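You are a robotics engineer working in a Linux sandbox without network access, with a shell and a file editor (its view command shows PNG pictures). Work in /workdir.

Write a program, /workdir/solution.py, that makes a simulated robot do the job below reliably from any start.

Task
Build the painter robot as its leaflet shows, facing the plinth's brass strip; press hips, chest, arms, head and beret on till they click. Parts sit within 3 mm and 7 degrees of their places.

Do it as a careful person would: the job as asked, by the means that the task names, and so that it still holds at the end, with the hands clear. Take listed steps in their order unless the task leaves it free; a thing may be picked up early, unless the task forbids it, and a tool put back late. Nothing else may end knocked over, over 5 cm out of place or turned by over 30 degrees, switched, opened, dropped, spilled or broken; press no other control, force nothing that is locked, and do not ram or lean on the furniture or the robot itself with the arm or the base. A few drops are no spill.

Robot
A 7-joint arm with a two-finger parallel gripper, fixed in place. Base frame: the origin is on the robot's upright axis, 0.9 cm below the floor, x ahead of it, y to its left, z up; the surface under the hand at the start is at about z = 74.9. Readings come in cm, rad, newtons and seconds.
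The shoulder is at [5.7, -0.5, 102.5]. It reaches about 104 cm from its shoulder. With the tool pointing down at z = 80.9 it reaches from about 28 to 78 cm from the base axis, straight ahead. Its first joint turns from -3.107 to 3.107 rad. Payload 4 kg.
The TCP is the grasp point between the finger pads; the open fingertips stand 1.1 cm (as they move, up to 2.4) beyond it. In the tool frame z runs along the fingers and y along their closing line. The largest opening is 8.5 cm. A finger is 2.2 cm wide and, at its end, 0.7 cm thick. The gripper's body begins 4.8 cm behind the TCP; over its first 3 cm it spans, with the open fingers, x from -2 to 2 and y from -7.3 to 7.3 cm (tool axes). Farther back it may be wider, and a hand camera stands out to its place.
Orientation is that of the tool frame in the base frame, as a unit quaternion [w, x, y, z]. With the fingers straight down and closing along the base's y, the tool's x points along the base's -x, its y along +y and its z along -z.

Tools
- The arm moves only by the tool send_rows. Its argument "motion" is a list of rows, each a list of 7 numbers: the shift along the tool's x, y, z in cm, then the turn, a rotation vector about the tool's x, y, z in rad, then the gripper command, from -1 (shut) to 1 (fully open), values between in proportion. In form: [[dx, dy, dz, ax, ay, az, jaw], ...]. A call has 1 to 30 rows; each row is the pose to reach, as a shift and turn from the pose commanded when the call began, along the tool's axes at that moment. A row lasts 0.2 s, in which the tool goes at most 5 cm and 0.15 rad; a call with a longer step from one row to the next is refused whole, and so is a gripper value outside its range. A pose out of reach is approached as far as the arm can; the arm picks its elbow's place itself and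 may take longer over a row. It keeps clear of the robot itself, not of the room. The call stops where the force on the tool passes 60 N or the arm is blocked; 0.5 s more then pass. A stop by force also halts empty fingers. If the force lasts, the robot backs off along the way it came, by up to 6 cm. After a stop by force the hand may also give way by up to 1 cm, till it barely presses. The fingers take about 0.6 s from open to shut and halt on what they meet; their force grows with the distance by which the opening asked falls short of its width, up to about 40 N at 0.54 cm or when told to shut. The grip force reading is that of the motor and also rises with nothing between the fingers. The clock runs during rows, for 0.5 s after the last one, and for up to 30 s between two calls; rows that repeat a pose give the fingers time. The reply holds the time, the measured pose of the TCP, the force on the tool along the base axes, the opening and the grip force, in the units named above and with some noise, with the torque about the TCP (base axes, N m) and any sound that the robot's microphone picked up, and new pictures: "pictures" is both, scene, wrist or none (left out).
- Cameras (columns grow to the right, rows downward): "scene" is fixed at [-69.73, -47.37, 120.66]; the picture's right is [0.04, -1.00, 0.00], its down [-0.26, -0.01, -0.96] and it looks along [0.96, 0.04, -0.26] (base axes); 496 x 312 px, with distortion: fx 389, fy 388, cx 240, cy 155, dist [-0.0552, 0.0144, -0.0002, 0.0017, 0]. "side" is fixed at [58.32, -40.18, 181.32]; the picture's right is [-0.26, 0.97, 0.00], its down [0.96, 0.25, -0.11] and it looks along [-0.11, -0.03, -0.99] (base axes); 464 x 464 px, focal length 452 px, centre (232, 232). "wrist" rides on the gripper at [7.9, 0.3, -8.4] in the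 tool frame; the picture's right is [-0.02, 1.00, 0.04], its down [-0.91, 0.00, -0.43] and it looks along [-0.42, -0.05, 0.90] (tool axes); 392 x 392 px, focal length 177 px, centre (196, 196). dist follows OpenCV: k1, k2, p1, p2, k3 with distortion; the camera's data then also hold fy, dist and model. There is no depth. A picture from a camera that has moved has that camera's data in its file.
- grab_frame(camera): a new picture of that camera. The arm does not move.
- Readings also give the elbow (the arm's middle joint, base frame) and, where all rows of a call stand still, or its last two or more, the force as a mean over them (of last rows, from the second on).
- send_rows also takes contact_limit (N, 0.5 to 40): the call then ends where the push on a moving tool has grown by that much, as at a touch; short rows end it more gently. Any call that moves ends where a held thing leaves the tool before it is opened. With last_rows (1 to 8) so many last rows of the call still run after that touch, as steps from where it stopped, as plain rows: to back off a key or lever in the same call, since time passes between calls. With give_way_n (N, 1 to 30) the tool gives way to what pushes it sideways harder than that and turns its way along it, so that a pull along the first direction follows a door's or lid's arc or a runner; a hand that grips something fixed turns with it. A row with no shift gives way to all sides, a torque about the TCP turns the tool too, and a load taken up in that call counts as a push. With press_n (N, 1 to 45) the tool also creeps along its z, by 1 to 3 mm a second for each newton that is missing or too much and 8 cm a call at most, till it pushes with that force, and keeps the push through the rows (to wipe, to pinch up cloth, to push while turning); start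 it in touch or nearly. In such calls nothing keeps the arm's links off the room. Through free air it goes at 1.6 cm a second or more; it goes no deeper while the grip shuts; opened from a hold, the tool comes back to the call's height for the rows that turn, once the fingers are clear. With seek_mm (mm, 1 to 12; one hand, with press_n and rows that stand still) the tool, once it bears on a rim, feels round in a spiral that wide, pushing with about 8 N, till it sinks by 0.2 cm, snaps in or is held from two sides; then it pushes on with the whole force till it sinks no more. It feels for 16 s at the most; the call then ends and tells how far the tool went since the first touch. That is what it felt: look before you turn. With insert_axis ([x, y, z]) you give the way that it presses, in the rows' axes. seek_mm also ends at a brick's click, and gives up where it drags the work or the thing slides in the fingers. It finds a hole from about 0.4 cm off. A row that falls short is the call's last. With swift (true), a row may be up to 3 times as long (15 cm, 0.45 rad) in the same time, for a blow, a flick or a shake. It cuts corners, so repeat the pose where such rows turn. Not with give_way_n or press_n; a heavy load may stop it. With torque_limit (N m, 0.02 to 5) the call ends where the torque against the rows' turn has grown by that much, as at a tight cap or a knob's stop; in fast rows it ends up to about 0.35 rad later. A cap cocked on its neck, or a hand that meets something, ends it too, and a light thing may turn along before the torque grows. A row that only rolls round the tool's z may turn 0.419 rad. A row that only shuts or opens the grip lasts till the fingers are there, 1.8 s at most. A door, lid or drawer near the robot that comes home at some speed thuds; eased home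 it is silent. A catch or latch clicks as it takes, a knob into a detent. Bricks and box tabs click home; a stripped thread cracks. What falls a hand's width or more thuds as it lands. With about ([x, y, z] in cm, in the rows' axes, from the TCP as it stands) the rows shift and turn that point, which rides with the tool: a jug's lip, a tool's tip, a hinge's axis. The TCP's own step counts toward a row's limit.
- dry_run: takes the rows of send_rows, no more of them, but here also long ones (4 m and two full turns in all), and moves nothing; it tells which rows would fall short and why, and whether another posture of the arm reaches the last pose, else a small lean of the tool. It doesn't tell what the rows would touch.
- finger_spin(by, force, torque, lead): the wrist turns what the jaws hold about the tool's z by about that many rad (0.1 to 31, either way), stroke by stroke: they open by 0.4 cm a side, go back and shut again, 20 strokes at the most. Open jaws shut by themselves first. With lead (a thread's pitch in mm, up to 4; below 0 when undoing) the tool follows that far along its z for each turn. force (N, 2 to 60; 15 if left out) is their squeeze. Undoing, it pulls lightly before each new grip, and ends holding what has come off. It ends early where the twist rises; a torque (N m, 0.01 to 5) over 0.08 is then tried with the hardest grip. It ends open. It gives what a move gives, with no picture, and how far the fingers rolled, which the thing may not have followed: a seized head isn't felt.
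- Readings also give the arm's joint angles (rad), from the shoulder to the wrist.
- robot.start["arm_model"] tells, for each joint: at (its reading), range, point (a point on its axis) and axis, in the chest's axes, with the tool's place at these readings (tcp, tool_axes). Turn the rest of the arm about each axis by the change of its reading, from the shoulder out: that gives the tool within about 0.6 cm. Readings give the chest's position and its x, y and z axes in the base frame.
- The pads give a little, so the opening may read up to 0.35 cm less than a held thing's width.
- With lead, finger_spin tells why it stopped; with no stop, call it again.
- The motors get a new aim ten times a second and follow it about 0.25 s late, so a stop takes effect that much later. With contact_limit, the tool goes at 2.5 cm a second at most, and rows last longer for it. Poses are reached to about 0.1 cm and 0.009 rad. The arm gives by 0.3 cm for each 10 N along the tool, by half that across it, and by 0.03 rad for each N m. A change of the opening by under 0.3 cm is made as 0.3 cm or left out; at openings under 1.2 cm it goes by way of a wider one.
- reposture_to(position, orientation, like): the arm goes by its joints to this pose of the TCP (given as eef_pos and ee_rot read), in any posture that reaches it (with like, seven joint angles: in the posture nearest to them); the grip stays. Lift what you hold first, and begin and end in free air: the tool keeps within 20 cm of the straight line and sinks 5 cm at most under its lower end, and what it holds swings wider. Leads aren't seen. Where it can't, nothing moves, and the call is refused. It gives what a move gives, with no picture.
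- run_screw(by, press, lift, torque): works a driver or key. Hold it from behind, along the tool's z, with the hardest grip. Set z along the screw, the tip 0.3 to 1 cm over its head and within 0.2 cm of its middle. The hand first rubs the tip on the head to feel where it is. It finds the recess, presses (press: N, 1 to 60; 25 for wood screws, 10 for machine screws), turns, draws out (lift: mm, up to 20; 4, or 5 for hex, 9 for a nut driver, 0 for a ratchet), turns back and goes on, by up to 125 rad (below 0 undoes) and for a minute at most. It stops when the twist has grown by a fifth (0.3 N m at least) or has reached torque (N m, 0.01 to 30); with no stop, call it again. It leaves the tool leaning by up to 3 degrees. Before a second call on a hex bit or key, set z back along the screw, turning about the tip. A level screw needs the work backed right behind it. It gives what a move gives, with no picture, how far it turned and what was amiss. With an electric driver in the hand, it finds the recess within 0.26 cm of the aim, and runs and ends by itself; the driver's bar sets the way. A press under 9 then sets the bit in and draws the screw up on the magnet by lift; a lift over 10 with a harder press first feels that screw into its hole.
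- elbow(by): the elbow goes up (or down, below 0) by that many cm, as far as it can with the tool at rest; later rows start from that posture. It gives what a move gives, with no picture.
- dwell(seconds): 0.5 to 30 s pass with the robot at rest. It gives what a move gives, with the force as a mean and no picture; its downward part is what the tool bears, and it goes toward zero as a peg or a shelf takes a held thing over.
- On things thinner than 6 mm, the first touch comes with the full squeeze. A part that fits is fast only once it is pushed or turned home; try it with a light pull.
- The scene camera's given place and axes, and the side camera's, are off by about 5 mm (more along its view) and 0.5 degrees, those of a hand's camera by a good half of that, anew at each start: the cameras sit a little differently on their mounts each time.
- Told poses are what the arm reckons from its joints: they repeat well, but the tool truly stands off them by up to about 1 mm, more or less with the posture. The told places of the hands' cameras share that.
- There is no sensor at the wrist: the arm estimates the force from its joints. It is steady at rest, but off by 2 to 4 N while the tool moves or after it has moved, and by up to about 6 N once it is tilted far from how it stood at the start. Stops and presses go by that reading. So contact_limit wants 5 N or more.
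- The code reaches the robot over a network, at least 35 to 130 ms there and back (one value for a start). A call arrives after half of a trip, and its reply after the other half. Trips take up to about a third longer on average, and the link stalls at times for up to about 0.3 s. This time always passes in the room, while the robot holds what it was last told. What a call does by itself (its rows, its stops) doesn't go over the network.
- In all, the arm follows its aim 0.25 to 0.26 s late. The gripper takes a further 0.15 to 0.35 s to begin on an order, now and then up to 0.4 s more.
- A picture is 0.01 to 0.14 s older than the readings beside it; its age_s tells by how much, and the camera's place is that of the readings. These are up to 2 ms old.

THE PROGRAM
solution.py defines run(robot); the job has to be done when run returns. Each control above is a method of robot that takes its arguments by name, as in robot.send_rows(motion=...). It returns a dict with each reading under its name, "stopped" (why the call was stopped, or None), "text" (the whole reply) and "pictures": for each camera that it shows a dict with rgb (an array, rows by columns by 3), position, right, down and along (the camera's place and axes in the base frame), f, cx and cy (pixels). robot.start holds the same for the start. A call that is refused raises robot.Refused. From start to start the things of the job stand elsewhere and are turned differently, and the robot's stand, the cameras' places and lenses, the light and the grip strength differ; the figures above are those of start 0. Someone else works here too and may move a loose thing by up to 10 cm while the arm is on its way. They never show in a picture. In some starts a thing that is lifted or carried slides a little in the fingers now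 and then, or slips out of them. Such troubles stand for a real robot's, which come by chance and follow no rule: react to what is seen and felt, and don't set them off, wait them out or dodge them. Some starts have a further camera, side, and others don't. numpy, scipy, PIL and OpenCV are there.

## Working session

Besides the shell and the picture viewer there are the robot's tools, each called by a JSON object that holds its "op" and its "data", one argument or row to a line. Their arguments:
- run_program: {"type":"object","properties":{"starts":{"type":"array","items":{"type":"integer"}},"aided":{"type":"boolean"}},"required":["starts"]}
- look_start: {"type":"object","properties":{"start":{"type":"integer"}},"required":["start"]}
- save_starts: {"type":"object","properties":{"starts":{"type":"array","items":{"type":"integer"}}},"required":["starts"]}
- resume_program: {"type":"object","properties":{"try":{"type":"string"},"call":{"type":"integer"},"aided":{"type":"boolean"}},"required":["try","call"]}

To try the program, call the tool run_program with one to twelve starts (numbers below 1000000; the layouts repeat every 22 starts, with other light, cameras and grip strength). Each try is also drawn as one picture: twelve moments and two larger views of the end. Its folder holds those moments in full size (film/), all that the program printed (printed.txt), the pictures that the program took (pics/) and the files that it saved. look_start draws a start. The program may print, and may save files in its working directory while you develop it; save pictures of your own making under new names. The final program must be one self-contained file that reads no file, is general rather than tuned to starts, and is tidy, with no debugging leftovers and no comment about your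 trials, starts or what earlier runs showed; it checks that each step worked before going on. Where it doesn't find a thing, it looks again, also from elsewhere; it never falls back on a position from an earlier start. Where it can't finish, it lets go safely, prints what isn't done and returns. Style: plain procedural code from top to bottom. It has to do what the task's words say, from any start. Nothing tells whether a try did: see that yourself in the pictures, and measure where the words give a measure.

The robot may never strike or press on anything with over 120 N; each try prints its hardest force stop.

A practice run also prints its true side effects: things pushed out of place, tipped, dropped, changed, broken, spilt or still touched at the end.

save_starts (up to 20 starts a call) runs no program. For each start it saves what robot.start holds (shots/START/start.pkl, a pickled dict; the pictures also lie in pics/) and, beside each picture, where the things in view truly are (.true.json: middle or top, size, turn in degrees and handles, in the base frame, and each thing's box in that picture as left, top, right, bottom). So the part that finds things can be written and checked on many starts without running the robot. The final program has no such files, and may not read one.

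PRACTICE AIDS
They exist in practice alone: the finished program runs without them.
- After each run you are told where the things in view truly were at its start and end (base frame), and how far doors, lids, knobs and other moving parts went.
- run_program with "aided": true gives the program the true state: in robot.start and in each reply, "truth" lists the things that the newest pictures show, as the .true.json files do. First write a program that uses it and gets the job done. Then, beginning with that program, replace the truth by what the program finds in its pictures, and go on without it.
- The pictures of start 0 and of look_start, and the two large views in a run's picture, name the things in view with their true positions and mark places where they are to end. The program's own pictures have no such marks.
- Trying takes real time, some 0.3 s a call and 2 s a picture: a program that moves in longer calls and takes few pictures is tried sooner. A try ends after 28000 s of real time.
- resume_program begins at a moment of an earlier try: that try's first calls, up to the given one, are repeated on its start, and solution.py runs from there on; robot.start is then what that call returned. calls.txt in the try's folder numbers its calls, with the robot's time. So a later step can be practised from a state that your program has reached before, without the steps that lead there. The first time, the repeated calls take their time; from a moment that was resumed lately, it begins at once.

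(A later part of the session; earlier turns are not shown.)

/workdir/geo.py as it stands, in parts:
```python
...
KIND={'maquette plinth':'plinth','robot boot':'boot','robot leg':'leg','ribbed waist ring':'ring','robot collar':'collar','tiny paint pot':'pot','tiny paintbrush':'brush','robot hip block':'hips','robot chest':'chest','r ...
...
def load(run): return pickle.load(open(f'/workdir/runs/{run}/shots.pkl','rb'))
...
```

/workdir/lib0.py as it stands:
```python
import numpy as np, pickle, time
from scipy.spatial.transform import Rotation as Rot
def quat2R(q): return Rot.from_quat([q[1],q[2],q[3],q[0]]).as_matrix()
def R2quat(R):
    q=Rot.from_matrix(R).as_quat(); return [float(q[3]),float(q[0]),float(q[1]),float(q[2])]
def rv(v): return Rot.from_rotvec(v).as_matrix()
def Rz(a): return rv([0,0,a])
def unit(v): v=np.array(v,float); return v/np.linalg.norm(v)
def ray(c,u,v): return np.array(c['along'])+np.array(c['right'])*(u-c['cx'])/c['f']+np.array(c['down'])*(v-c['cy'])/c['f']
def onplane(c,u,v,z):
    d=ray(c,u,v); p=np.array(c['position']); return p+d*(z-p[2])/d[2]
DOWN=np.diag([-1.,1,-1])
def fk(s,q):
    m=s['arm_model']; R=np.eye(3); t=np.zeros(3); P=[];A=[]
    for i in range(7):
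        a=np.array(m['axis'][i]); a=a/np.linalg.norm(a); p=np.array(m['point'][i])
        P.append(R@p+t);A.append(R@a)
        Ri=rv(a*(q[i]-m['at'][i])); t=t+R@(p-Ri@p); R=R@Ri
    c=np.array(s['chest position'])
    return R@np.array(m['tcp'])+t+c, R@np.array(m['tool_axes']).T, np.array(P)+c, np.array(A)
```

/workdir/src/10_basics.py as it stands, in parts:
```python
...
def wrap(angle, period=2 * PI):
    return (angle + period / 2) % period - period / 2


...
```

```bash
cd /workdir && for f in src/*.py; do echo "#### $f"; cat $f; done
```

```text
#### src/10_basics.py
"""Builds the painter robot on its plinth, step by step as the leaflet shows.

Lengths are in cm, angles in rad and forces in N. A pose is a 4 x 4 matrix. In a part's own
frame the origin is the mouth of its socket, z is up and the figure's front is along -y.
"""
import functools
import itertools
from types import SimpleNamespace as Record

import cv2
import numpy as np
from scipy import ndimage
from scipy.spatial import ConvexHull
from scipy.spatial.transform import Rotation

# ---------------------------------------------------------------- poses

X, Y, Z = np.eye(3)
PI = np.pi
norm = np.linalg.norm
inv = np.linalg.inv


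def unit(v):
    return np.asarray(v, float) / (norm(v, axis=-1, keepdims=True) + 1e-12)


def wrap(angle, period=2 * PI):
    return (angle + period / 2) % period - period / 2


def pose(place=(0, 0, 0), turn=(0, 0, 0)):
    T = np.eye(4)
    T[:3, :3] = cv2.Rodrigues(np.array(turn, float))[0]
    T[:3, 3] = place
    return T


def spin(axis, angle):
    return pose(turn=axis * angle)


def moved(T, place):
    T = T.copy()
    T[:3, 3] = place
    return T


def apply(T, points):
    return np.asarray(points) @ T[:3, :3].T + T[:3, 3]


def turn_of(T):
    return Rotation.from_matrix(T[:3, :3]).as_rotvec()


def nudged(T, step, about):
    """T shifted by step[:3] and turned by step[3:] about a point, all in the outer frame."""
    return pose(about + step[:3], step[3:]) @ pose(-about) @ T


def between(A, B, share):
    turn = turn_of(inv(A) @ B)
    return moved(A @ pose(turn=turn * share), A[:3, 3] + (B[:3, 3] - A[:3, 3]) * share)


def lean_of(T):
    return np.arccos(np.clip(T[2, 2], -1, 1))

#### src/15_shapes.py

# ---------------------------------------------------------------- shapes

RED, BLUE, TEAL, ORANGE, YELLOW, PURPLE, CREAM, WOOD, BRASS, BLACK, HOLE, STEEL, HAND = range(13)


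def solid(colour, points):
    """A convex piece of one colour."""
    points = np.array(points, float)
    planes = np.unique(np.round(ConvexHull(points).equations, 5), axis=0)
    low, high = points.min(0), points.max(0)
    middle = (low + high) / 2
    return Record(colour=colour, points=points, planes=planes, middle=middle,
                  half=(high - low) / 2, radius=norm(points - middle, axis=1).max())


def box(colour, xs, ys, zs, bevel=0.0):
    spans = np.array([xs, ys, zs], float)
    signs = np.array(list(itertools.product((-1, 1), repeat=3)))
    corners = spans.mean(1) + signs * (np.ptp(spans, axis=1) / 2 - bevel)
    if not bevel:
        return solid(colour, corners)
    ways = unit(list(itertools.product((0, 1), repeat=3))[1:])
    return solid(colour, (corners[:, None] + bevel * signs[:, None] * ways).reshape(-1, 3))


def lathe(colour, profile, at=np.eye(4)):
    """A round piece from (radius, height) pairs."""
    angles = np.arange(32) * PI / 16
    return solid(colour, apply(at, [(r * np.cos(a), r * np.sin(a), z)
                                    for r, z in profile for a in angles]))


def drum(colour, radius, low, high, at=np.eye(4)):
    return lathe(colour, [(radius, low), (radius, high)], at)


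def span(half, middle=0.0):
    return middle - half, middle + half

#### src/20_hand.py

# ---------------------------------------------------------------- the hand


def tip_of(gap):
    """How far the fingertips stand beyond the TCP at an opening."""
    return np.sqrt(5.7 ** 2 - (gap / 2 - 0.6) ** 2) - 3.3


@functools.lru_cache(maxsize=None)
def hand_solids(gap):
    half, tip = gap / 2, tip_of(gap)
    solids = [box(HAND, span(1.6), span(4.2), (-8.5, -5.2)), drum(HAND, 3.8, -14, -8.0)]
    for side in (-1, 1):
        link = [(half + 0.3, tip - 4.7), (half + 1.6, tip - 4.7), (half + 3.1, tip - 5.6),
                (6.6, -7.2), (6.6, -9.0), (0.7, -8.3)]
        solids += [box(HAND, span(1.1), span(0.35, side * (half + 0.35)), (tip - 3.75, tip)),
                   box(HAND, span(0.8), span(0.3, side * (half + 1.0)), (tip - 3.75, tip - 0.3)),
                   box(HAND, span(1.35), span(0.75, side * (half + 0.85)), (tip - 5.0, tip - 3.8)),
                   solid(HAND, [(x, side * y, z) for x in (-1.95, 1.95) for y, z in link])]
    return solids

#### src/25_colour.py

# ---------------------------------------------------------------- colours

# Hue, its leeway (degrees), least and most saturation, least brightness; the table is white.
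PAINTS = {RED: (4, 16, 0.42, 2, 0.2), BLUE: (223, 18, 0.3, 2, 0.1), TEAL: (180, 19, 0.3, 2, 0.1),
          ORANGE: (36, 12, 0.58, 2, 0.35), YELLOW: (49, 10, 0.55, 2, 0.5),
          PURPLE: (283, 24, 0.4, 2, 0.15), CREAM: (45, 22, 0.09, 0.62, 0.4),
          WOOD: (38, 12, 0.2, 0.8, 0.45), BRASS: (41, 15, 0.4, 2, 0.15)}


def ramp(value, middle, width):
    return np.clip((value - middle) / width + 0.5, 0, 1)


def develop(view, white):
    """Adds to a view how much each pixel looks like each paint."""
    balanced = (view.rgb / white).astype(np.float32)
    hue, saturation, value = cv2.split(cv2.cvtColor(balanced, cv2.COLOR_RGB2HSV))
    view.shade = balanced
    view.like = np.zeros((HAND + 1,) + hue.shape, np.float32)
    for colour, (middle, leeway, least, most, darkest) in PAINTS.items():
        view.like[colour] = (ramp(abs(wrap(hue - middle, 360)), leeway, -8)
                             * ramp(saturation, least, 0.04 + 0.3 * least)
                             * ramp(saturation, most, -0.15) * ramp(value, darkest, 0.1)
                             * ramp(saturation * value, min(least, 0.15), 0.08))
    view.like[BLACK] = ramp(value, 0.55, -0.4) * ramp(saturation * value, 0.17, -0.1)
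    view.like[HOLE] = ramp(value, 0.7, -0.4)
    view.like[STEEL] = ramp(saturation, 0.45, -0.2)
    return view

#### src/30_vision.py

# ---------------------------------------------------------------- outlines


def project(view, points):
    local = (points - view.T[:3, 3]) @ view.T[:3, :3]
    depth = local[..., 2]
    return local[..., :2] / np.maximum(depth, 1e-3)[..., None] * view.f + view.centre, depth


def rays(view, pixels):
    flat = (np.asarray(pixels, float) - view.centre) / view.f
    return unit(np.concatenate([flat, np.ones_like(flat[..., :1])], -1) @ view.T[:3, :3].T)


def on_plane(view, pixels, height):
    ways = rays(view, pixels)
    return view.T[:3, 3] + ways * (height - view.T[2, 3]) / np.minimum(ways[..., 2:], -0.02)


def sample(image, pixels):
    """The image's values at an (n, m, 2) array of pixel places."""
    return cv2.remap(image, pixels.astype(np.float32), None, cv2.INTER_LINEAR,
                     borderMode=cv2.BORDER_REPLICATE)


def cast(origin, ways, bodies):
    """Distance, colour, body number and piece number of what each ray meets first."""
    reach = np.full(len(ways), np.inf)
    hit = np.full((len(ways), 3), -1)
    for b, (solids, T) in enumerate(bodies):
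        start = (origin - T[:3, 3]) @ T[:3, :3]
        local = ways @ T[:3, :3]
        for k, piece in enumerate(solids):
            offset = piece.middle - start
            near = np.flatnonzero(offset @ offset - np.maximum(local @ offset, 0) ** 2
                                  < piece.radius ** 2)
            if not len(near):
                continue
            slope = local[near] @ piece.planes[:, :3].T + 1e-12
            t = -(piece.planes[:, :3] @ start + piece.planes[:, 3]) / slope
            enter = np.where(slope < 0, t, -np.inf).max(1)
            leave = np.where(slope > 0, t, np.inf).min(1)
            first = (enter < leave) & (enter > 0) & (enter < reach[near])
            reach[near[first]] = enter[first]
            hit[near[first]] = piece.colour, b, k
    return reach, hit[:, 0], hit[:, 1], hit[:, 2]


def outline(view, solids, T, others, count=160):
    """Points on the colour edges of a body that the view should show."""
    rings = []
    for k, piece in enumerate(solids):
        pixels, depth = project(view, apply(T, piece.points))
        if depth.min() > 1.5:
            ring = cv2.convexHull(pixels.astype(np.float32), returnPoints=False)[:, 0]
            ring = np.append(ring, ring[0])
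            sides = np.diff(pixels[ring], axis=0)
            rings.append((k, piece.points[ring], sides, np.r_[0, np.cumsum(norm(sides, axis=1))]))
    step = max(1.2, sum(ring[3][-1] for ring in rings) / count)
    points, normals, pieces = [np.zeros((0, 3))], [np.zeros((0, 2))], [np.zeros(0, int)]
    for k, corners, sides, run in rings:
        at = np.arange(step / 2, run[-1], step)
        i = np.searchsorted(run, at) - 1
        share = ((at - run[i]) / (run[i + 1] - run[i]))[:, None]
        points.append(corners[i] * (1 - share) + corners[i + 1] * share)
        normals.append(unit(sides[i, ::-1] * (1, -1)))
        pieces.append(np.full(len(at), k))
    points, normals, pieces = map(np.concatenate, (points, normals, pieces))
    world = apply(T, points)
    pixels = project(view, world)[0]
    n = len(points)
    probes = np.r_[pixels - 0.8 * normals, pixels + 1.2 * normals]
    reach, colour, body, piece = cast(view.T[:3, 3], rays(view, probes), [(solids, T)] + others)
    hidden = (reach[n:] < norm(world - view.T[:3, 3], axis=1) - 0.7) & (body[n:] > 0)
    keep = (body[:n] == 0) & (piece[:n] == pieces) & (colour[:n] != colour[n:]) & ~hidden
    keep &= ((pixels > 3) & (pixels < view.size - 4)).all(1)
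    return Record(points=points[keep], pixels=pixels[keep], normals=normals[keep],
                  inner=colour[:n][keep], outer=colour[n:][keep], step=step)


def find_edges(view, line, window):
    """For each outline point: how far out its edge truly lies (pixels), and how clear it is."""
    offsets = np.arange(-window - 2.5, window + 2.6, 0.5)
    grid = line.pixels[:, None] + line.normals[:, None] * offsets[:, None]
    shade = sample(view.shade, grid)
    like = np.zeros(grid.shape[:2], np.float32)
    for colour in np.unique(line.inner):
        rows = line.inner == colour
        like[rows] = sample(view.like[colour], grid[rows])
    at = np.arange(5, len(offsets) - 5)
    inside = (like[:, at - 2] + like[:, at - 3] + like[:, at - 5]) / 3
    outside = (like[:, at + 2] + like[:, at + 3] + like[:, at + 5]) / 3
    jump = shade[:, at + 3] - shade[:, at - 3]
    slope = norm(shade[:, at + 1] - shade[:, at - 1], axis=2)
    sharp = np.minimum(slope, 0.8 * norm(jump, axis=2))
    fits = inside * (1.15 - outside)
    dark = np.isin(line.inner, (HOLE, BLACK)) & (line.outer != HAND)
    fits[line.inner == HOLE] = 0.8
    fits[dark] *= jump[dark].sum(2) > 0
    merit = fits * sharp / (sharp + 0.12) * np.exp(-0.5 * (offsets[at] / (1.1 * window)) ** 2)
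    best = merit.argmax(1)
    rows = np.arange(len(best))
    along = np.einsum('nmc,nc->nm', np.diff(shade, axis=1), unit(jump[rows, best]))
    middles = offsets[:-1] + 0.25
    found = offsets[at][best]
    for _ in range(3):
        weight = np.maximum(along, 0) * np.clip(1.75 - abs(middles - found[:, None]), 0, 0.5)
        found = (weight @ middles + 1e-9 * found) / (weight.sum(1) + 1e-9)
    clear = fits[rows, best] * sharp[rows, best] / (sharp[rows, best] + 0.06)
    return found, np.clip((clear - 0.06) / 0.4, 0, 1)


def edge_slopes(view, world, normals):
    """How far each outline point moves along its normal (pixels) for each cm in the room."""
    local = (world - view.T[:3, 3]) @ view.T[:3, :3]
    towards = -(normals * local[:, :2]).sum(1) / local[:, 2]
    return (np.c_[normals, towards] * view.f / local[:, 2:]) @ view.T[:3, :3].T
```

```bash
cd /workdir && cat geo.py lib1.py mont.py
```

```text
# dev: parametrised models
exec(''.join(open(f'/workdir/src/{n}.py').read() for n in ('10_basics','15_shapes','20_hand','25_colour','30_vision')))
import pickle
P0=dict(
plinth=dict(h=2.0,b=0.3,sx=4.0,sy0=-4.35,sy1=-3.35,sh=0.06,rx=1.9,ry=0.45,rw=0.38,rb=0.08,top=10.45),
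boot=dict(y0=-1.5,y1=1.5,b=0.3,th=1.4,tb=0.4,ty=-3.4,hole=0.42,sole=0.2,w=1.5,h=2.4),
leg=dict(r=1.2,k=1.25,hole=0.6,h=4.6,kz=2.3,c=0.05),
ring=dict(r=1.7,rt=1.6,hole=0.75,h=1.6,z=0.2),
collar=dict(r=1.75,rb=1.7,rt=1.55,z=0.7,hole=0.75,h=1.0),
hips=dict(b=0.3,h=2.4,pw=0.5,pb=0.08,top=5.2,w=3.5,d=1.8),
chest=dict(b=0.4,h=5.2,w=3.0,d=2.1,nw=0.5,top=7.4,sx=5.4,sy=1.1,z0=2.0,z1=3.0,sb=0.15,px=4.3,pw=0.4,pz=4.0),
fist=dict(w=1.1,d=1.2,h=2.0,b=0.25,fw=0.8,f0=0.2,f1=1.8,fb=0.25,fy=-4.3,y=-5.3,r=1.2,z0=0.0,z1=2.0,hole=0.42),
palm=dict(w=1.1,d=1.2,h=2.0,b=0.25,fw=0.8,f0=0.2,f1=1.8,fb=0.25,fy=-4.4,y=-5.8,r=1.4,z0=0.0,z1=0.7,pr=0.35,pz=1.4),
head=dict(w=2.5,d=2.0,h=4.0,b=0.35,er=0.8,ez=2.0,ex=2.7,pr=0.45,top=4.8,fx=2.1,f0=0.5,f1=3.4),
beret=dict(r0=2.3,r=2.5,z=1.0,r2=1.5,z2=1.5,z3=1.7),
pot=dict(r=1.1,rb=1.1,h=2.4,yr=0.9),
brush=dict(r0=0.35,z0=1.6,r1=0.6,z1=4.6,z2=5.6,rb=0.7,zb=6.2,top=7.6,r2=0.6),
stand=dict(r=2.0,h=2.0,hole=0.42))
def build(n,p):
    p=Record(**p)
    if n=='plinth': return [box(BLACK,span(6),span(4.75),(0,p.h),p.b),box(BRASS,span(p.sx),(p.sy0,p.sy1),(p.h-0.001,p.h+max(p.sh,0.005)))]+[box(BRASS,span(p.rw,x),span(p.rw,p.ry),(p.h-0.2,p.top),p.rb) for x in(-p.rx,p.rx)]
    if n=='boot': return [box(RED,span(p.w),(p.y0,p.y1),(0,p.h),p.b),box(RED,span(p.w),(p.ty,-1.2),(0,p.th),p.tb),box(CREAM,span(p.w),(p.ty,-1.3),(0,p.sole)),box(HOLE,span(p.hole),span(p.hole),(p.h,p.h+0.005))]
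    if n=='leg': return [lathe(BLUE,[(p.r-p.c,0),(p.r,0.1),(p.r,1.7)]),lathe(BLUE,[(1.05,1.7),(p.k,p.kz),(1.05,2.9)]),lathe(BLUE,[(p.r,2.9),(p.r,p.h-0.1),(p.r-p.c,p.h)]),drum(HOLE,p.hole,p.h,p.h+0.005)]
    if n=='ring': return [lathe(BLACK,[(p.rt,0),(p.r,p.z),(p.r,p.h-p.z),(p.rt,p.h)])]
    if n=='collar': return [lathe(ORANGE,[(p.rb,0),(p.r,p.z),(p.rt,p.h)]),drum(HOLE,p.hole,p.h,p.h+0.005)]
    if n=='hips': return [box(TEAL,span(p.w),span(p.d),(0,p.h),p.b),box(TEAL,span(p.pw),span(p.pw),(2,p.top),p.pb)]
    if n=='chest': return [box(TEAL,span(p.w),span(p.d),(0,p.h),p.b),box(TEAL,span(p.nw),span(p.nw),(5,p.top),0.08),box(TEAL,span(p.sx),span(p.sy),(p.z0,p.z1),p.sb)]+[box(TEAL,span(p.pw,x),span(p.pw),(2.8,p.pz),0.08) for x in(-p.px,p.px)]
    if n in('fist','palm'):
        s=[box(BLUE,span(p.w),span(p.d),(0,p.h),p.b),box(BLUE,span(p.fw),(p.fy,-0.9),(p.f0,p.f1),p.fb)]; at=pose((0,p.y,0))
        return s+([drum(ORANGE,p.r,p.z0,p.z1,at),drum(HOLE,p.hole,p.z1,p.z1+0.005,at)] if n=='fist' else [drum(CREAM,p.r,p.z0,p.z1,at),drum(CREAM,p.pr,0.5,p.pz,at)])
    if n=='head': return [box(CREAM,span(p.w),span(p.d),(0,p.h),p.b),drum(ORANGE,p.er,-p.ex,p.ex,pose((0,0,p.ez),Y*PI/2)),drum(CREAM,p.pr,3.5,p.top),box(BLACK,span(p.fx),(-p.d-0.02,-p.d),(p.f0,p.f1))]
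    if n=='beret': return [lathe(RED,[(p.r0,0),(p.r,p.z),(p.r2,p.z2),(0.3,p.z3)]),drum(RED,0.2,1.5,2.2)]
    if n=='pot': return [lathe(PURPLE,[(p.rb,0),(p.r,p.h)]),drum(YELLOW,p.yr,p.h,p.h+0.005)]
    if n=='brush': return [drum(ORANGE,p.r0,0,p.z0),drum(ORANGE,p.r1,p.z0,p.z1),drum(STEEL,p.r2,p.z1,p.z2),lathe(YELLOW,[(p.r2-0.03,p.z2),(p.rb,p.zb),(0.05,p.top)])]
    if n=='stand': return [drum(WOOD,p.r,0,p.h),drum(HOLE,p.hole,p.h,p.h+0.005)]
KIND={'maquette plinth':'plinth','robot boot':'boot','robot leg':'leg','ribbed waist ring':'ring','robot collar':'collar','tiny paint pot':'pot','tiny paintbrush':'brush','robot hip block':'hips','robot chest':'chest','robot arm with a fist':'fist','robot arm with a flat hand':'palm','robot head':'head','robot beret':'beret','brush stand':'stand'}
def middle(solids):
    p=np.concatenate([s.points for s in solids]); return (p.min(0)+p.max(0))/2
def true_pose(t,solids):
    T=spin(Z,np.radians(t['yaw']))@spin(X,np.radians(t['tilt']))
    return pose(t['centre'])@T@pose(-middle(solids))
def cam_T(c):
    T=np.eye(4); T[:3,:3]=Rotation.from_matrix(np.c_[c['right'],c['down'],c['along']]).as_matrix(); T[:3,3]=c['position']; return T
def bare_view(c): return Record(T=cam_T(c),f=c['f'],centre=np.array([c['cx'],c['cy']])-0.5,size=np.array(c['rgb'].shape[1::-1]),rgb=c['rgb'])
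def load(run): return pickle.load(open(f'/workdir/runs/{run}/shots.pkl','rb'))
def tool_T(r):
    q=r['ee_rot']; T=np.eye(4); T[:3,:3]=Rotation.from_quat([q[1],q[2],q[3],q[0]]).as_matrix(); T[:3,3]=r['eef_pos']; return T
def draw(v,bodies,s=2,gamma=0.6):
    im=cv2.resize((255*(v.rgb/255.)**gamma).astype('uint8'),None,fx=s,fy=s,interpolation=cv2.INTER_CUBIC)
    for sol,T in bodies:
        for p in sol:
            px,d=project(v,apply(T,p.points))
            if d.min()<0.5: continue
            h=cv2.convexHull(((px+0.5)*s-0.5).astype(np.float32))
            cv2.polylines(im,[np.round(h*8).astype(np.int32)],True,(0,255,0),1,cv2.LINE_AA,3)
    return im
import numpy as np, pickle, time
from lib0 import *
SH=np.array([6,0,102.47]); L1,L2,L3=42.07,31.43,30.95
def Ry(a): return rv([0,a,0])
def Rx(a): return rv([a,0,0])
def ik(p,R):
    w=p-L3*R[:,2]-SH; d=np.linalg.norm(w)
    c=(d*d-L1*L1-L2*L2)/(2*L1*L2)
    if abs(c)>=1: return None
    q4=np.arccos(c); q1=np.arctan2(w[1],w[0])
    q2=np.arctan2(np.hypot(w[0],w[1]),w[2])-np.arctan2(L2*np.sin(q4),L1+L2*c)
    M=(Rz(q1)@Ry(q2+q4)).T@R@np.diag([-1,-1,1.])
    q6=np.arccos(np.clip(M[2,2],-1,1)); q5=-np.arctan2(M[1,2],M[0,2]); q7=-np.arctan2(M[2,1],-M[2,0])
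    if abs(q5)>np.pi/2+0.5:
        q6=-q6; q5-=np.pi*np.sign(q5); q7-=np.pi*np.sign(q7)
    return np.array([q1,q2,0,q4,q5,q6,q7])
class A: pass
G=A()
def init(robot): G.robot=robot; G.r=robot.start; G.jaw=1.0; G.shots=[]
def pose(): return np.array(G.r['eef_pos']),quat2R(G.r['ee_rot'])
def brief(r): return ' | '.join(l for l in r['text'].split('\n') if not l.startswith(('chest','elbow','hardest','stops so')))
def move(p,R=None,jaw=None,step=3.0,astep=0.12,hold=0,**kw):
    p0,R0=pose()
    if R is None: R=R0
    if jaw is not None: G.jaw=jaw
    d=R0.T@(np.array(p)-p0); a=Rot.from_matrix(R0.T@R).as_rotvec()
    n=int(max(1,np.ceil(np.linalg.norm(d)/step),np.ceil(np.linalg.norm(a)/astep)))
    m=min(n,30-hold)
    rows=[[float(v) for v in (*(d*k/n),*(a*k/n),G.jaw)] for k in range(1,m+1)]
    G.r=G.robot.send_rows(motion=rows+[rows[-1]]*hold,**kw)
    if G.r['stopped'] and not kw: print('STOP',brief(G.r))
    elif m<n and not G.r['stopped']: move(p,R,jaw,step,astep,hold,**kw)
    return G.r
def grip(j):
    G.jaw=j; G.r=G.robot.send_rows(motion=[[0,0,0,0,0,0,float(j)]]); return G.r
def repo(p,R):
    q=ik(np.array(p),R)
    if q is None: print('no ik',p); return False
    try: G.r=G.robot.reposture_to(position=[float(v) for v in p],orientation=R2quat(R),like=[float(v) for v in np.clip(q,-3,3)])
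    except G.robot.Refused as e: print('refused',e); return False
    if G.r['stopped']: print('STOP',brief(G.r))
    return True
def snap(tag,cam='wrist'):
    r=G.robot.grab_frame(camera=cam)
    c=dict(r['pictures'][cam]); c['tag']=tag; c['truth']=r.get('truth'); c['read']={k:v for k,v in G.r.items() if k not in('pictures','truth','text')}; c['cam']=cam
    c['keys']=list(r)
    G.shots.append(c); return c
def save(): pickle.dump(G.shots,open('shots.pkl','wb'))
def downR(yaw): return Rz(yaw)@np.diag([1.,-1,-1])
import sys, glob
from PIL import Image
import numpy as np
def mont(ims,cols,scale=1,gain=1.0):
    ims=[Image.fromarray(np.clip(np.array(i,float)*gain,0,255).astype('uint8')) for i in ims]
    w=max(i.size[0] for i in ims);h=max(i.size[1] for i in ims); w=int(w*scale);h=int(h*scale)
    W=Image.new('RGB',(w*cols,h*((len(ims)+cols-1)//cols)))
    for k,i in enumerate(ims): W.paste(i.resize((int(i.size[0]*scale),int(i.size[1]*scale)),Image.LANCZOS),(w*(k%cols),h*(k//cols)))
    return W
if __name__=='__main__':
    out,cols,scale,gain=sys.argv[1:5]
    mont([Image.open(f).convert('RGB') for f in sys.argv[5:]],int(cols),float(scale),float(gain)).save(out)
```

View /workdir/start0/pics/000_scene.png

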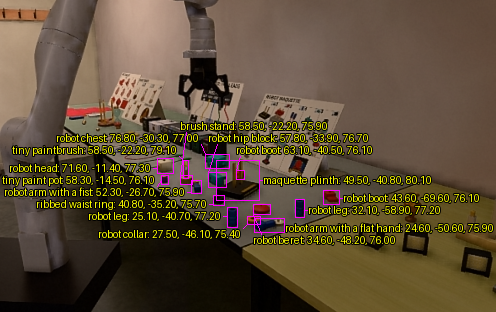

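View /workdir/start0/pics/000_side.png

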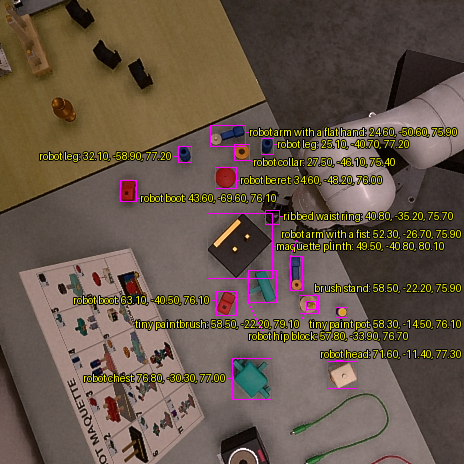

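```bash
cd /workdir && cat solution.py lib0.py fitgeo.py; ls pics shots/0 shots/0/pics; cat shots/0/pics/*side.true.json | head -c 5000
```

```text
import sys; sys.path.insert(0,'/workdir')
from lib1 import *
def run(robot):
    init(robot)
    T=robot.start['truth']; tz=74.2
    p,R=pose(); a0=np.arctan2(p[1],p[0]-6)
    move([p[0],p[1],tz+37])
    def at(a,r,h,t): return np.array([6+r*np.cos(a),r*np.sin(a),tz+h]),downR(a)@Ry(t)
    for k,a in enumerate(np.clip(a0+np.radians(np.arange(-80,81,20)),-2.9,2.9)):
        repo(*at(a,37,36,0.35)) if k==0 else None
        move(*at(a,37,36,0.35),step=4.5,astep=0.14,hold=1); snap(('in',k))
    c=np.array(T[0]['centre']); az=np.arctan2(c[1],c[0]-6)
    for k,a in enumerate(az+np.radians(np.arange(48,-49,-16))):
        move(*at(a,58,33,0.25),step=4.5,astep=0.14,hold=1); snap(('out',k))
    c=np.array([u for u in G.shots[-4]['truth'] if 'plinth' in u['name']][0]['centre'])
    move(*at(az,55,33,0.25))
    for k,(y,tr,tt) in enumerate([(0,0.55,0),(-0.9,0.3,0.4),(-1.9,0.45,0),(-1.9,0.05,-0.15),(-0.9,0.1,-0.4),(0,0,0),(0.9,0.1,0.4),(1.9,0.05,0.15),(1.9,0.45,0),(0.9,0.3,-0.4)]):
        for e in np.arange(0,0.6,0.05):
            R=Rz(az)@Ry(-tr-e)@Rx(tt)@downR(y); P=np.array([c[0],c[1],tz+15.5])-R[:,2]*2
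            q=ik(P,R)
            if q is not None and q[3]>0.45: break
        move(P,R,hold=2); snap(('pl',k))
    for j in (0.3,-0.3,-1):
        grip(j); move(P,R,hold=1); snap(('jaw',j))
    G.shots[0]['T']=T
    save()
import numpy as np, pickle, time
from scipy.spatial.transform import Rotation as Rot
def quat2R(q): return Rot.from_quat([q[1],q[2],q[3],q[0]]).as_matrix()
def R2quat(R):
    q=Rot.from_matrix(R).as_quat(); return [float(q[3]),float(q[0]),float(q[1]),float(q[2])]
def rv(v): return Rot.from_rotvec(v).as_matrix()
def Rz(a): return rv([0,0,a])
def unit(v): v=np.array(v,float); return v/np.linalg.norm(v)
def ray(c,u,v): return np.array(c['along'])+np.array(c['right'])*(u-c['cx'])/c['f']+np.array(c['down'])*(v-c['cy'])/c['f']
def onplane(c,u,v,z):
    d=ray(c,u,v); p=np.array(c['position']); return p+d*(z-p[2])/d[2]
DOWN=np.diag([-1.,1,-1])
def fk(s,q):
    m=s['arm_model']; R=np.eye(3); t=np.zeros(3); P=[];A=[]
    for i in range(7):
        a=np.array(m['axis'][i]); a=a/np.linalg.norm(a); p=np.array(m['point'][i])
        P.append(R@p+t);A.append(R@a)
        Ri=rv(a*(q[i]-m['at'][i])); t=t+R@(p-Ri@p); R=R@Ri
    c=np.array(s['chest position'])
    return R@np.array(m['tcp'])+t+c, R@np.array(m['tool_axes']).T, np.array(P)+c, np.array(A)
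from geo import *
import glob, copy, sys, re
from mont import mont
src=open('src/30_vision.py').read()
o=src[src.index('def outline'):src.index('def find_edges')].replace('def outline','def outline2').replace('piece.points[ring]','piece.ext[ring]').replace('np.zeros((0, 3))','np.zeros((0, solids[0].ext.shape[1]))').replace('apply(T, points)','apply(T, points[:,:3])')
exec(o)
FIX=dict(plinth=[],boot=['w','h','sole'],leg=['h'],ring=['h'],collar=['h'],hips=['w','d'],chest=['d','sx'],fist=['w','h'],palm=['w','h'],head=['d'],beret=[],pot=['h'],brush=['top'],stand=['h'])
P=copy.deepcopy(P0)
def white_of(S):
    return np.median([np.median(c['rgb'][:220].reshape(-1,3),0) for c in S],0)
inst=[];cams={}
for run in ['005_start2','005_start3']+['007_start%d'%s for s in (22,27,30,33,43)]:
    S=load(run); cams[run]=np.zeros(6)
    if run<'006':
        w=white_of(S)
        for i in sorted({c['tag'][0] for c in S}):
            cs=[c for c in S if c['tag'][0]==i]
            t=min([t for t in cs[3]['truth'] if t['name']==cs[3]['tag'][1]],key=lambda t:norm(np.array(t['centre'])-cs[3]['read']['eef_pos']))
            if norm((np.array(t['centre'])-cs[3]['read']['eef_pos'])[:2])>1: continue
            n=KIND[t['name']]; vs=[develop(bare_view(c),w) for c in cs]
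            inst.append(Record(run=run,n=n,T=true_pose(t,build(n,P[n])),vs=vs,oth=[]))
            if n=='brush' and run=='005_start3':
                T=pose((0,0,-0.4))@inst[-1].T; inst[-1].oth=[(build('stand',P['stand']),T)]
                inst.append(Record(run=run,n='stand',T=T,vs=vs,oth=[(build(n,P[n]),inst[-1].T)]))
    else:
        cs=[c for c in S if c['tag'][0]=='pl']; w=white_of(cs)
        t=[t for t in cs[0]['truth'] if 'plinth' in t['name']][0]
        inst.append(Record(run=run,n='plinth',T=true_pose(t,build('plinth',P['plinth'])),vs=[develop(bare_view(c),w) for c in cs],oth=[]))
    del S
for I in inst:
    for v in I.vs: v.T0=getattr(v,'T0',v.T)
idx={};N=0
for r in cams: idx[r]=N;N+=6
for I in inst: I.i=N;N+=4
free={n:[k for k in P[n] if k not in FIX[n]] for n in P}
for n in P: idx[n]=N;N+=len(free[n])
for it,win in enumerate([12,9,7,7,6,5,4,4,3,3,2,2,2,2,2]):
    H=np.zeros((N,N));g=np.zeros(N);M={}
    for n in P:
        M[n]=build(n,P[n]); ds=[build(n,{**P[n],k:P[n][k]+1e-3}) for k in free[n]]
        for j,s in enumerate(M[n]): s.ext=np.concatenate([s.points]+[(d[j].points-s.points)/1e-3 for d in ds],1)
        for j,k in enumerate(free[n]):
            w=1e6 if it<3 else 1/0.2**2; H[idx[n]+j,idx[n]+j]+=w; g[idx[n]+j]+=w*(P0[n][k]-P[n][k])
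    for r in cams:
        w=1/np.array([.2]*3+[.004]*3)**2; s=slice(idx[r],idx[r]+6); H[s,s]+=np.diag(w); g[s]-=w*cams[r]
    rep=[]
    for I in inst:
        rs=[];I.dbg=[]
        for v in I.vs:
            v.T=v.T0@pose(cams[I.run][:3],cams[I.run][3:])
            L=outline2(v,M[I.n],I.T,I.oth,300); d,c=find_edges(v,L,win); W=apply(I.T,L.points[:,:3]); G=edge_slopes(v,W,L.normals)
            I.dbg.append((L,d,c))
            Gc=G@v.T[:3,:3]; Wc=apply(inv(v.T),W)
            J=np.c_[-Gc,-np.cross(Wc,Gc),G,np.cross(W-I.T[:3,3],G)[:,2],np.einsum('nkc,nc->nk',L.points[:,3:].reshape(len(d),-1,3),G@I.T[:3,:3])]
            ii=np.r_[idx[I.run]+np.arange(6),I.i+np.arange(4),idx[I.n]+np.arange(len(free[I.n]))]
            w=c/(1+(d/(win/4))**2); H[np.ix_(ii,ii)]+=J.T@(J*w[:,None]); g[ii]+=J.T@(w*d); rs+=list(abs(d[c>0.3]))
        rep.append('%s %.2f'%(I.n,np.median(rs)))
    x=np.linalg.solve(H+1e-3*np.eye(N),g)
    for r in cams: cams[r]+=x[idx[r]:idx[r]+6]
    for I in inst: I.T=nudged(I.T,np.r_[x[I.i:I.i+3],0,0,x[I.i+3]],I.T[:3,3])
    for n in P:
        for j,k in enumerate(free[n]): P[n][k]+=x[idx[n]+j]
print(rep)
for r in cams: print(r,cams[r].round(4),[round(float(apply(I.T,np.concatenate([s.points for s in M[I.n]]))[:,2].min()),2) for I in inst if I.run==r])
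for n in P: print(n,' '.join('%s=%.3f'%kv for kv in P[n].items()))
ims=[]
for I in inst:
  if I.n=='plinth':
    for j in (1,3)[:1+(I.run>'007_start30')]:
        v=I.vs[j];L,d,c=I.dbg[j]; lo=L.pixels.min(0)-5;hi=L.pixels.max(0)+5; s=500/(hi-lo).max()
        im=cv2.warpAffine(v.rgb,np.array([[s,0,-lo[0]*s],[0,s,-lo[1]*s]]),(500,500),flags=cv2.INTER_CUBIC)
        for p,cc,dd in zip(L.pixels,c,d): cv2.circle(im,tuple(np.round((p-lo)*s).astype(int)),1,(0,255,0) if cc>0.3 and abs(dd)<0.6 else (255,0,255),-1)
        ims.append(im)
mont(ims,3,1,1.8).save('pics/a.png')
pics:
a.png
b.png
c.png
d.png
e.png
f.png
g.png
leaf1.png
m.png
m2.png
sides.png

shots/0:
pics
start.pkl

shots/0/pics:
000_scene.json
000_scene.png
000_scene.true.json
000_side.json
000_side.png
000_side.true.json
000_wrist.json
000_wrist.png
000_wrist.true.json
{"time_s": 0.0, "things": [{"name": "maquette plinth", "centre": [49.5, -40.8, 80.1], "size": [12.0, 9.5, 10.4], "yaw": -29.0, "tilt": 0, "foot_top_z": [74.9, 85.4], "box": [207, 213, 272, 278]}, {"name": "robot boot", "centre": [63.1, -40.5, 76.1], "size": [3.0, 4.9, 2.4], "yaw": -100.0, "tilt": 0, "foot_top_z": [74.9, 77.3], "box": [216, 291, 236, 315]}, {"name": "robot leg", "centre": [25.1, -40.7, 77.2], "size": [2.5, 2.4, 4.6], "yaw": 122.0, "tilt": 0, "foot_top_z": [74.9, 79.5], "box": [261, 138, 273, 154]}, {"name": "robot boot", "centre": [43.6, -69.6, 76.1], "size": [3.0, 4.9, 2.4], "yaw": -78.0, "tilt": 0, "foot_top_z": [74.9, 77.3], "box": [120, 180, 136, 201]}, {"name": "robot leg", "centre": [32.1, -58.9, 77.2], "size": [2.5, 2.4, 4.6], "yaw": -128.0, "tilt": 0, "foot_top_z": [74.9, 79.5], "box": [178, 146, 191, 162]}, {"name": "ribbed waist ring", "centre": [40.8, -35.2, 75.7], "size": [3.4, 3.2, 1.6], "yaw": -178.0, "tilt": 0, "foot_top_z":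 [74.9, 76.5], "box": [265, 210, 279, 224]}, {"name": "robot collar", "centre": [27.5, -46.1, 75.4], "size": [3.6, 3.4, 1.0], "yaw": 83.0, "tilt": 0, "foot_top_z": [74.9, 75.9], "box": [234, 144, 249, 160]}, {"name": "tiny paint pot", "centre": [58.3, -14.5, 76.1], "size": [2.2, 2.2, 2.4], "yaw": -105.0, "tilt": 0, "foot_top_z": [74.9, 77.3], "box": [335, 307, 347, 317]}, {"name": "tiny paintbrush", "centre": [58.5, -22.2, 79.1], "size": [1.4, 1.4, 7.6], "yaw": 137.0, "tilt": 0, "foot_top_z": [75.3, 82.9], "box": [306, 301, 316, 309]}, {"name": "robot hip block", "centre": [57.8, -33.9, 76.7], "size": [7.0, 3.6, 5.2], "yaw": 36.0, "tilt": 90, "foot_top_z": [74.9, 78.5], "box": [248, 270, 276, 302]}, {"name": "robot chest", "centre": [76.8, -30.3, 77.0], "size": [10.8, 4.2, 7.4], "yaw": -121.0, "tilt": 90, "foot_top_z": [74.9, 79.1], "box": [232, 358, 271, 399]}, {"name": "robot arm with a fist", "centre": [52.3, -26.7, 75.9], "size": [2.4, 7.7, 2.0], "yaw": 107.0, "tilt": 0, "foot_top_z": [74.9, 76.9], "box": [290, 256, 302, 290]}, {"name": "robot arm with a flat hand", "centre": [24.6, -50.6, 75.9], "size": [2.8, 8.4, 2.0], "yaw": 33.0, "tilt": 0, "foot_top_z": [74.9, 76.9], "box": [210, 125, 245, 146]}, {"name": "robot head", "centre": [71.6, -11.4, 77.3], "size": [5.4, 4.0, 4.8], "yaw": 129.0, "tilt": 0, "foot_top_z": [74.9, 79.7], "box": [327, 361, 357, 388]}, {"name": "robot beret", "centre": [34.6, -48.2, 76.0], "size": [5.0, 5.0, 2.2], "yaw": 10.0, "tilt": 0, "foot_top_z": [74.9, 77.1], "box": [215, 167, 236, 188]}, {"name": "brush stand", "centre": [58.5, -22.2, 75.9], "size": [4.0, 3.8, 2.0], "yaw": 49.0, "tilt": 0, "foot_top_z": [74.9, 76.9], "box": [299, 295, 318, 313]}]}
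```

```bash
cd /workdir && cat > lay3.py <<'E'
from geo import *
import json,glob
for s in range(22):
    th={}
    for f in sorted(glob.glob(f'shots/{s}/pics/*.true.json')):
        for t in json.load(open(f))['things']: th[(t['name'],tuple(t['centre']))]=t
    out=[]
    for t in th.values():
        c=np.array(t['centre']); r=np.hypot(c[0]-6,c[1]); az=np.degrees(np.arctan2(c[1],c[0]-6))
        k=KIND.get(t['name'],t['name'])
        out.append(f"{k[:4]}{r:.0f}"+(f"({wrap(t['yaw']-90-az,360):.0f})" if k in('plinth','hips','chest') else ''))
    print(s,' '.join(out))
E
python lay3.py; python - <<'E'
import pickle
s=pickle.load(open('/workdir/shots/0/start.pkl','rb'))
print({k:v for k,v in s['pictures']['wrist'].items() if k!='rgb'})
print(s['text'])
print(s['arm_model'])
E
```

```text
0 plin60(-76) boot70 leg45 boot79 leg64 ring49 coll51 pot54 brus57 hips62(-21) ches77(172) fist53 palm54 head67 bere56 stan57
1 plin59(165) boot33 leg44 boot49 leg61 ring32 coll48 pot47 brus53 hips64(-58) ches69(21) fist58 palm47 head60 bere45 stan53
2 plin59(155) boot44 leg36 boot50 leg41 ring65 coll46 pot52 brus61 hips69(-127) ches49(93) fist49 palm62 head41 bere65
3 plin52(-133) boot53 leg44 boot64 leg40 ring41 coll50 pot59 brus39 hips66(-150) ches62(10) fist37 palm58 head68 bere72
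4 plin49(-24) boot64 leg55 boot73 leg67 ring56 coll66 pot66 brus67 hips41(146) ches71(128) fist64 palm45 head38 bere44 stan67
5 plin47(-28) boot63 leg59 boot73 leg48 ring57 coll75 pot56 brus60 hips59(127) ches50(-14) fist36 palm45 head53 bere36 stan60
6 plin55(-99) boot57 leg73 boot73 leg77 ring44 coll68 pot51 brus62 hips45(-36) ches56(39) fist67 palm59 head50 bere42 stan62
7 plin65(-45) boot49 leg57 boot38 leg40 ring43 coll56 pot50 brus61 hips52(-35) ches48(-82) fist79 palm69 head45 bere62
8 plin49(155) boot75 leg42 boot46 leg31 ring70 coll62 pot39 brus57 hips40(-87) ches60(-55) fist58 palm52 head38 bere55 stan57
9 plin61(-99) boot52 leg36 boot59 leg50 ring61 coll62 pot43 brus53 hips51(-82) ches68(-101) fist68 palm60 head45 bere67 bron79
10 plin65(-22) boot73 leg53 boot46 leg59 ring63 coll77 pot58 brus44 hips64(-5) ches80(57) fist60 palm68 head64 bere43 stan47
11 plin72(-94) boot52 leg53 boot72 leg44 ring72 coll67 pot78 brus61 hips61(-120) ches78(133) fist59 palm47 head51 bere47 stan61
12 plin61(170) boot69 leg51 boot74 leg52 ring51 coll44 pot75 brus58 hips73(40) ches70(-164) fist51 palm58 head72 bere80
13 plin45(-35) boot53 leg30 boot67 leg46 ring59 coll59 pot53 brus72 hips66(-124) ches72(-71) fist40 palm34 head49 bere53
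14 plin54(98) boot69 leg30 boot62 leg53 ring49 coll58 pot41 brus45 hips61(117) ches66(-39) fist34 palm41 head52 bere38 stan45
15 plin49(11) boot72 leg66 boot63 leg84 ring69 coll52 pot47 brus58 hips45(-58) ches53(42) fist62 palm47 head35 bere60 mini63
16 plin69(-50) boot30 leg37 boot55 leg46 ring61 coll27 pot60 brus64 hips61(81) ches51(47) fist53 palm37 head41 bere46 mini63
17 plin43(120) boot71 leg69 boot61 leg68 ring58 coll72 pot51 brus66 hips74(38) ches52(140) fist56 palm65 head58 bere45 mini66
18 plin47(138) boot34 leg31 boot64 leg53 ring65 coll42 pot52 brus50 hips75(9) ches37(22) fist45 palm67 head36 bere56 stan50
19 plin68(166) boot63 leg46 boot54 leg45 ring66 coll83 pot58 brus74 hips71(-162) ches69(-3) fist49 palm54 head78 bere52
20 plin54(-93) boot40 leg31 boot51 leg38 ring34 coll35 pot63 brus53 hips60(-99) ches65(36) fist57 palm41 head59 bere42 mini62
21 plin62(150) boot52 leg46 boot57 leg78 ring60 coll72 pot68 brus74 hips67(-123) ches88(-105) fist48 palm39 head65 bere50
{'position': array([ 36.45, -31.2 , 112.21]), 'right': array([ 0.0247,  0.9988, -0.0422]), 'down': array([ 0.9053, -0.0044,  0.4246]), 'along': array([ 0.4239, -0.0486, -0.9044]), 'f': 177.3, 'cx': 196.0, 'cy': 196.0, 'age_s': 0.098}
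time: 0.0
eef_pos: [44.4, -31.31, 103.74]
ee_rot: [0.0, 0.0, 1.0, 0.0]
force: [0.0, 0.0, 0.0]
ft_torque: [0.0, 0.0, 0.0]
finger_gap: 8.52
gripper_force: 0.0
joint angles: [-0.483, 0.464, 0.333, 1.299, -0.148, 1.405, -2.332]
elbow: [22.49, -9.4, 140.0]
chest position: [0.0, 0.0, 102.47]
chest axes: [[1.0, -0.0002, 0.0], [0.0002, 1.0, 0.0], [0.0, 0.0, 1.0]]
{'at': [-0.48415, 0.46338, 0.33336, 1.29852, -0.14888, 1.40429, -2.33246], 'range': [[-3.05433, 3.05433], [-2.19911, 2.19911], [-3.05433, 3.05433], [0.03491, 2.53073], [-3.05433, 3.05433], [-2.04204, 2.04204], [-3.05433, 3.05433]], 'point': [[6.0, 0.0, -12.84], [5.75, -0.48, 0.0], [13.78, -5.42, 18.82], [22.55, -9.35, 37.54], [37.17, -23.78, 33.98], [44.39, -31.33, 32.22], [44.4, -31.31, 15.48]], 'axis': [[0.0, 0.0, 1.0], [0.4654, 0.8851, 0.0], [-0.3957, 0.2081, -0.8945], [0.6989, 0.7001, -0.1463], [-0.6803, 0.7138, 0.1663], [0.7239, 0.6899, -0.0001], [0.0005, -0.0004, 1.0]], 'slides': [False, False, False, False, False, False, False], 'tcp': [44.39, -31.3, 1.27], 'tool_axes': [[-1.0, 0.0003, 0.0005], [0.0003, 1.0, 0.0004], [-0.0005, 0.0004, -1.0]]}
```

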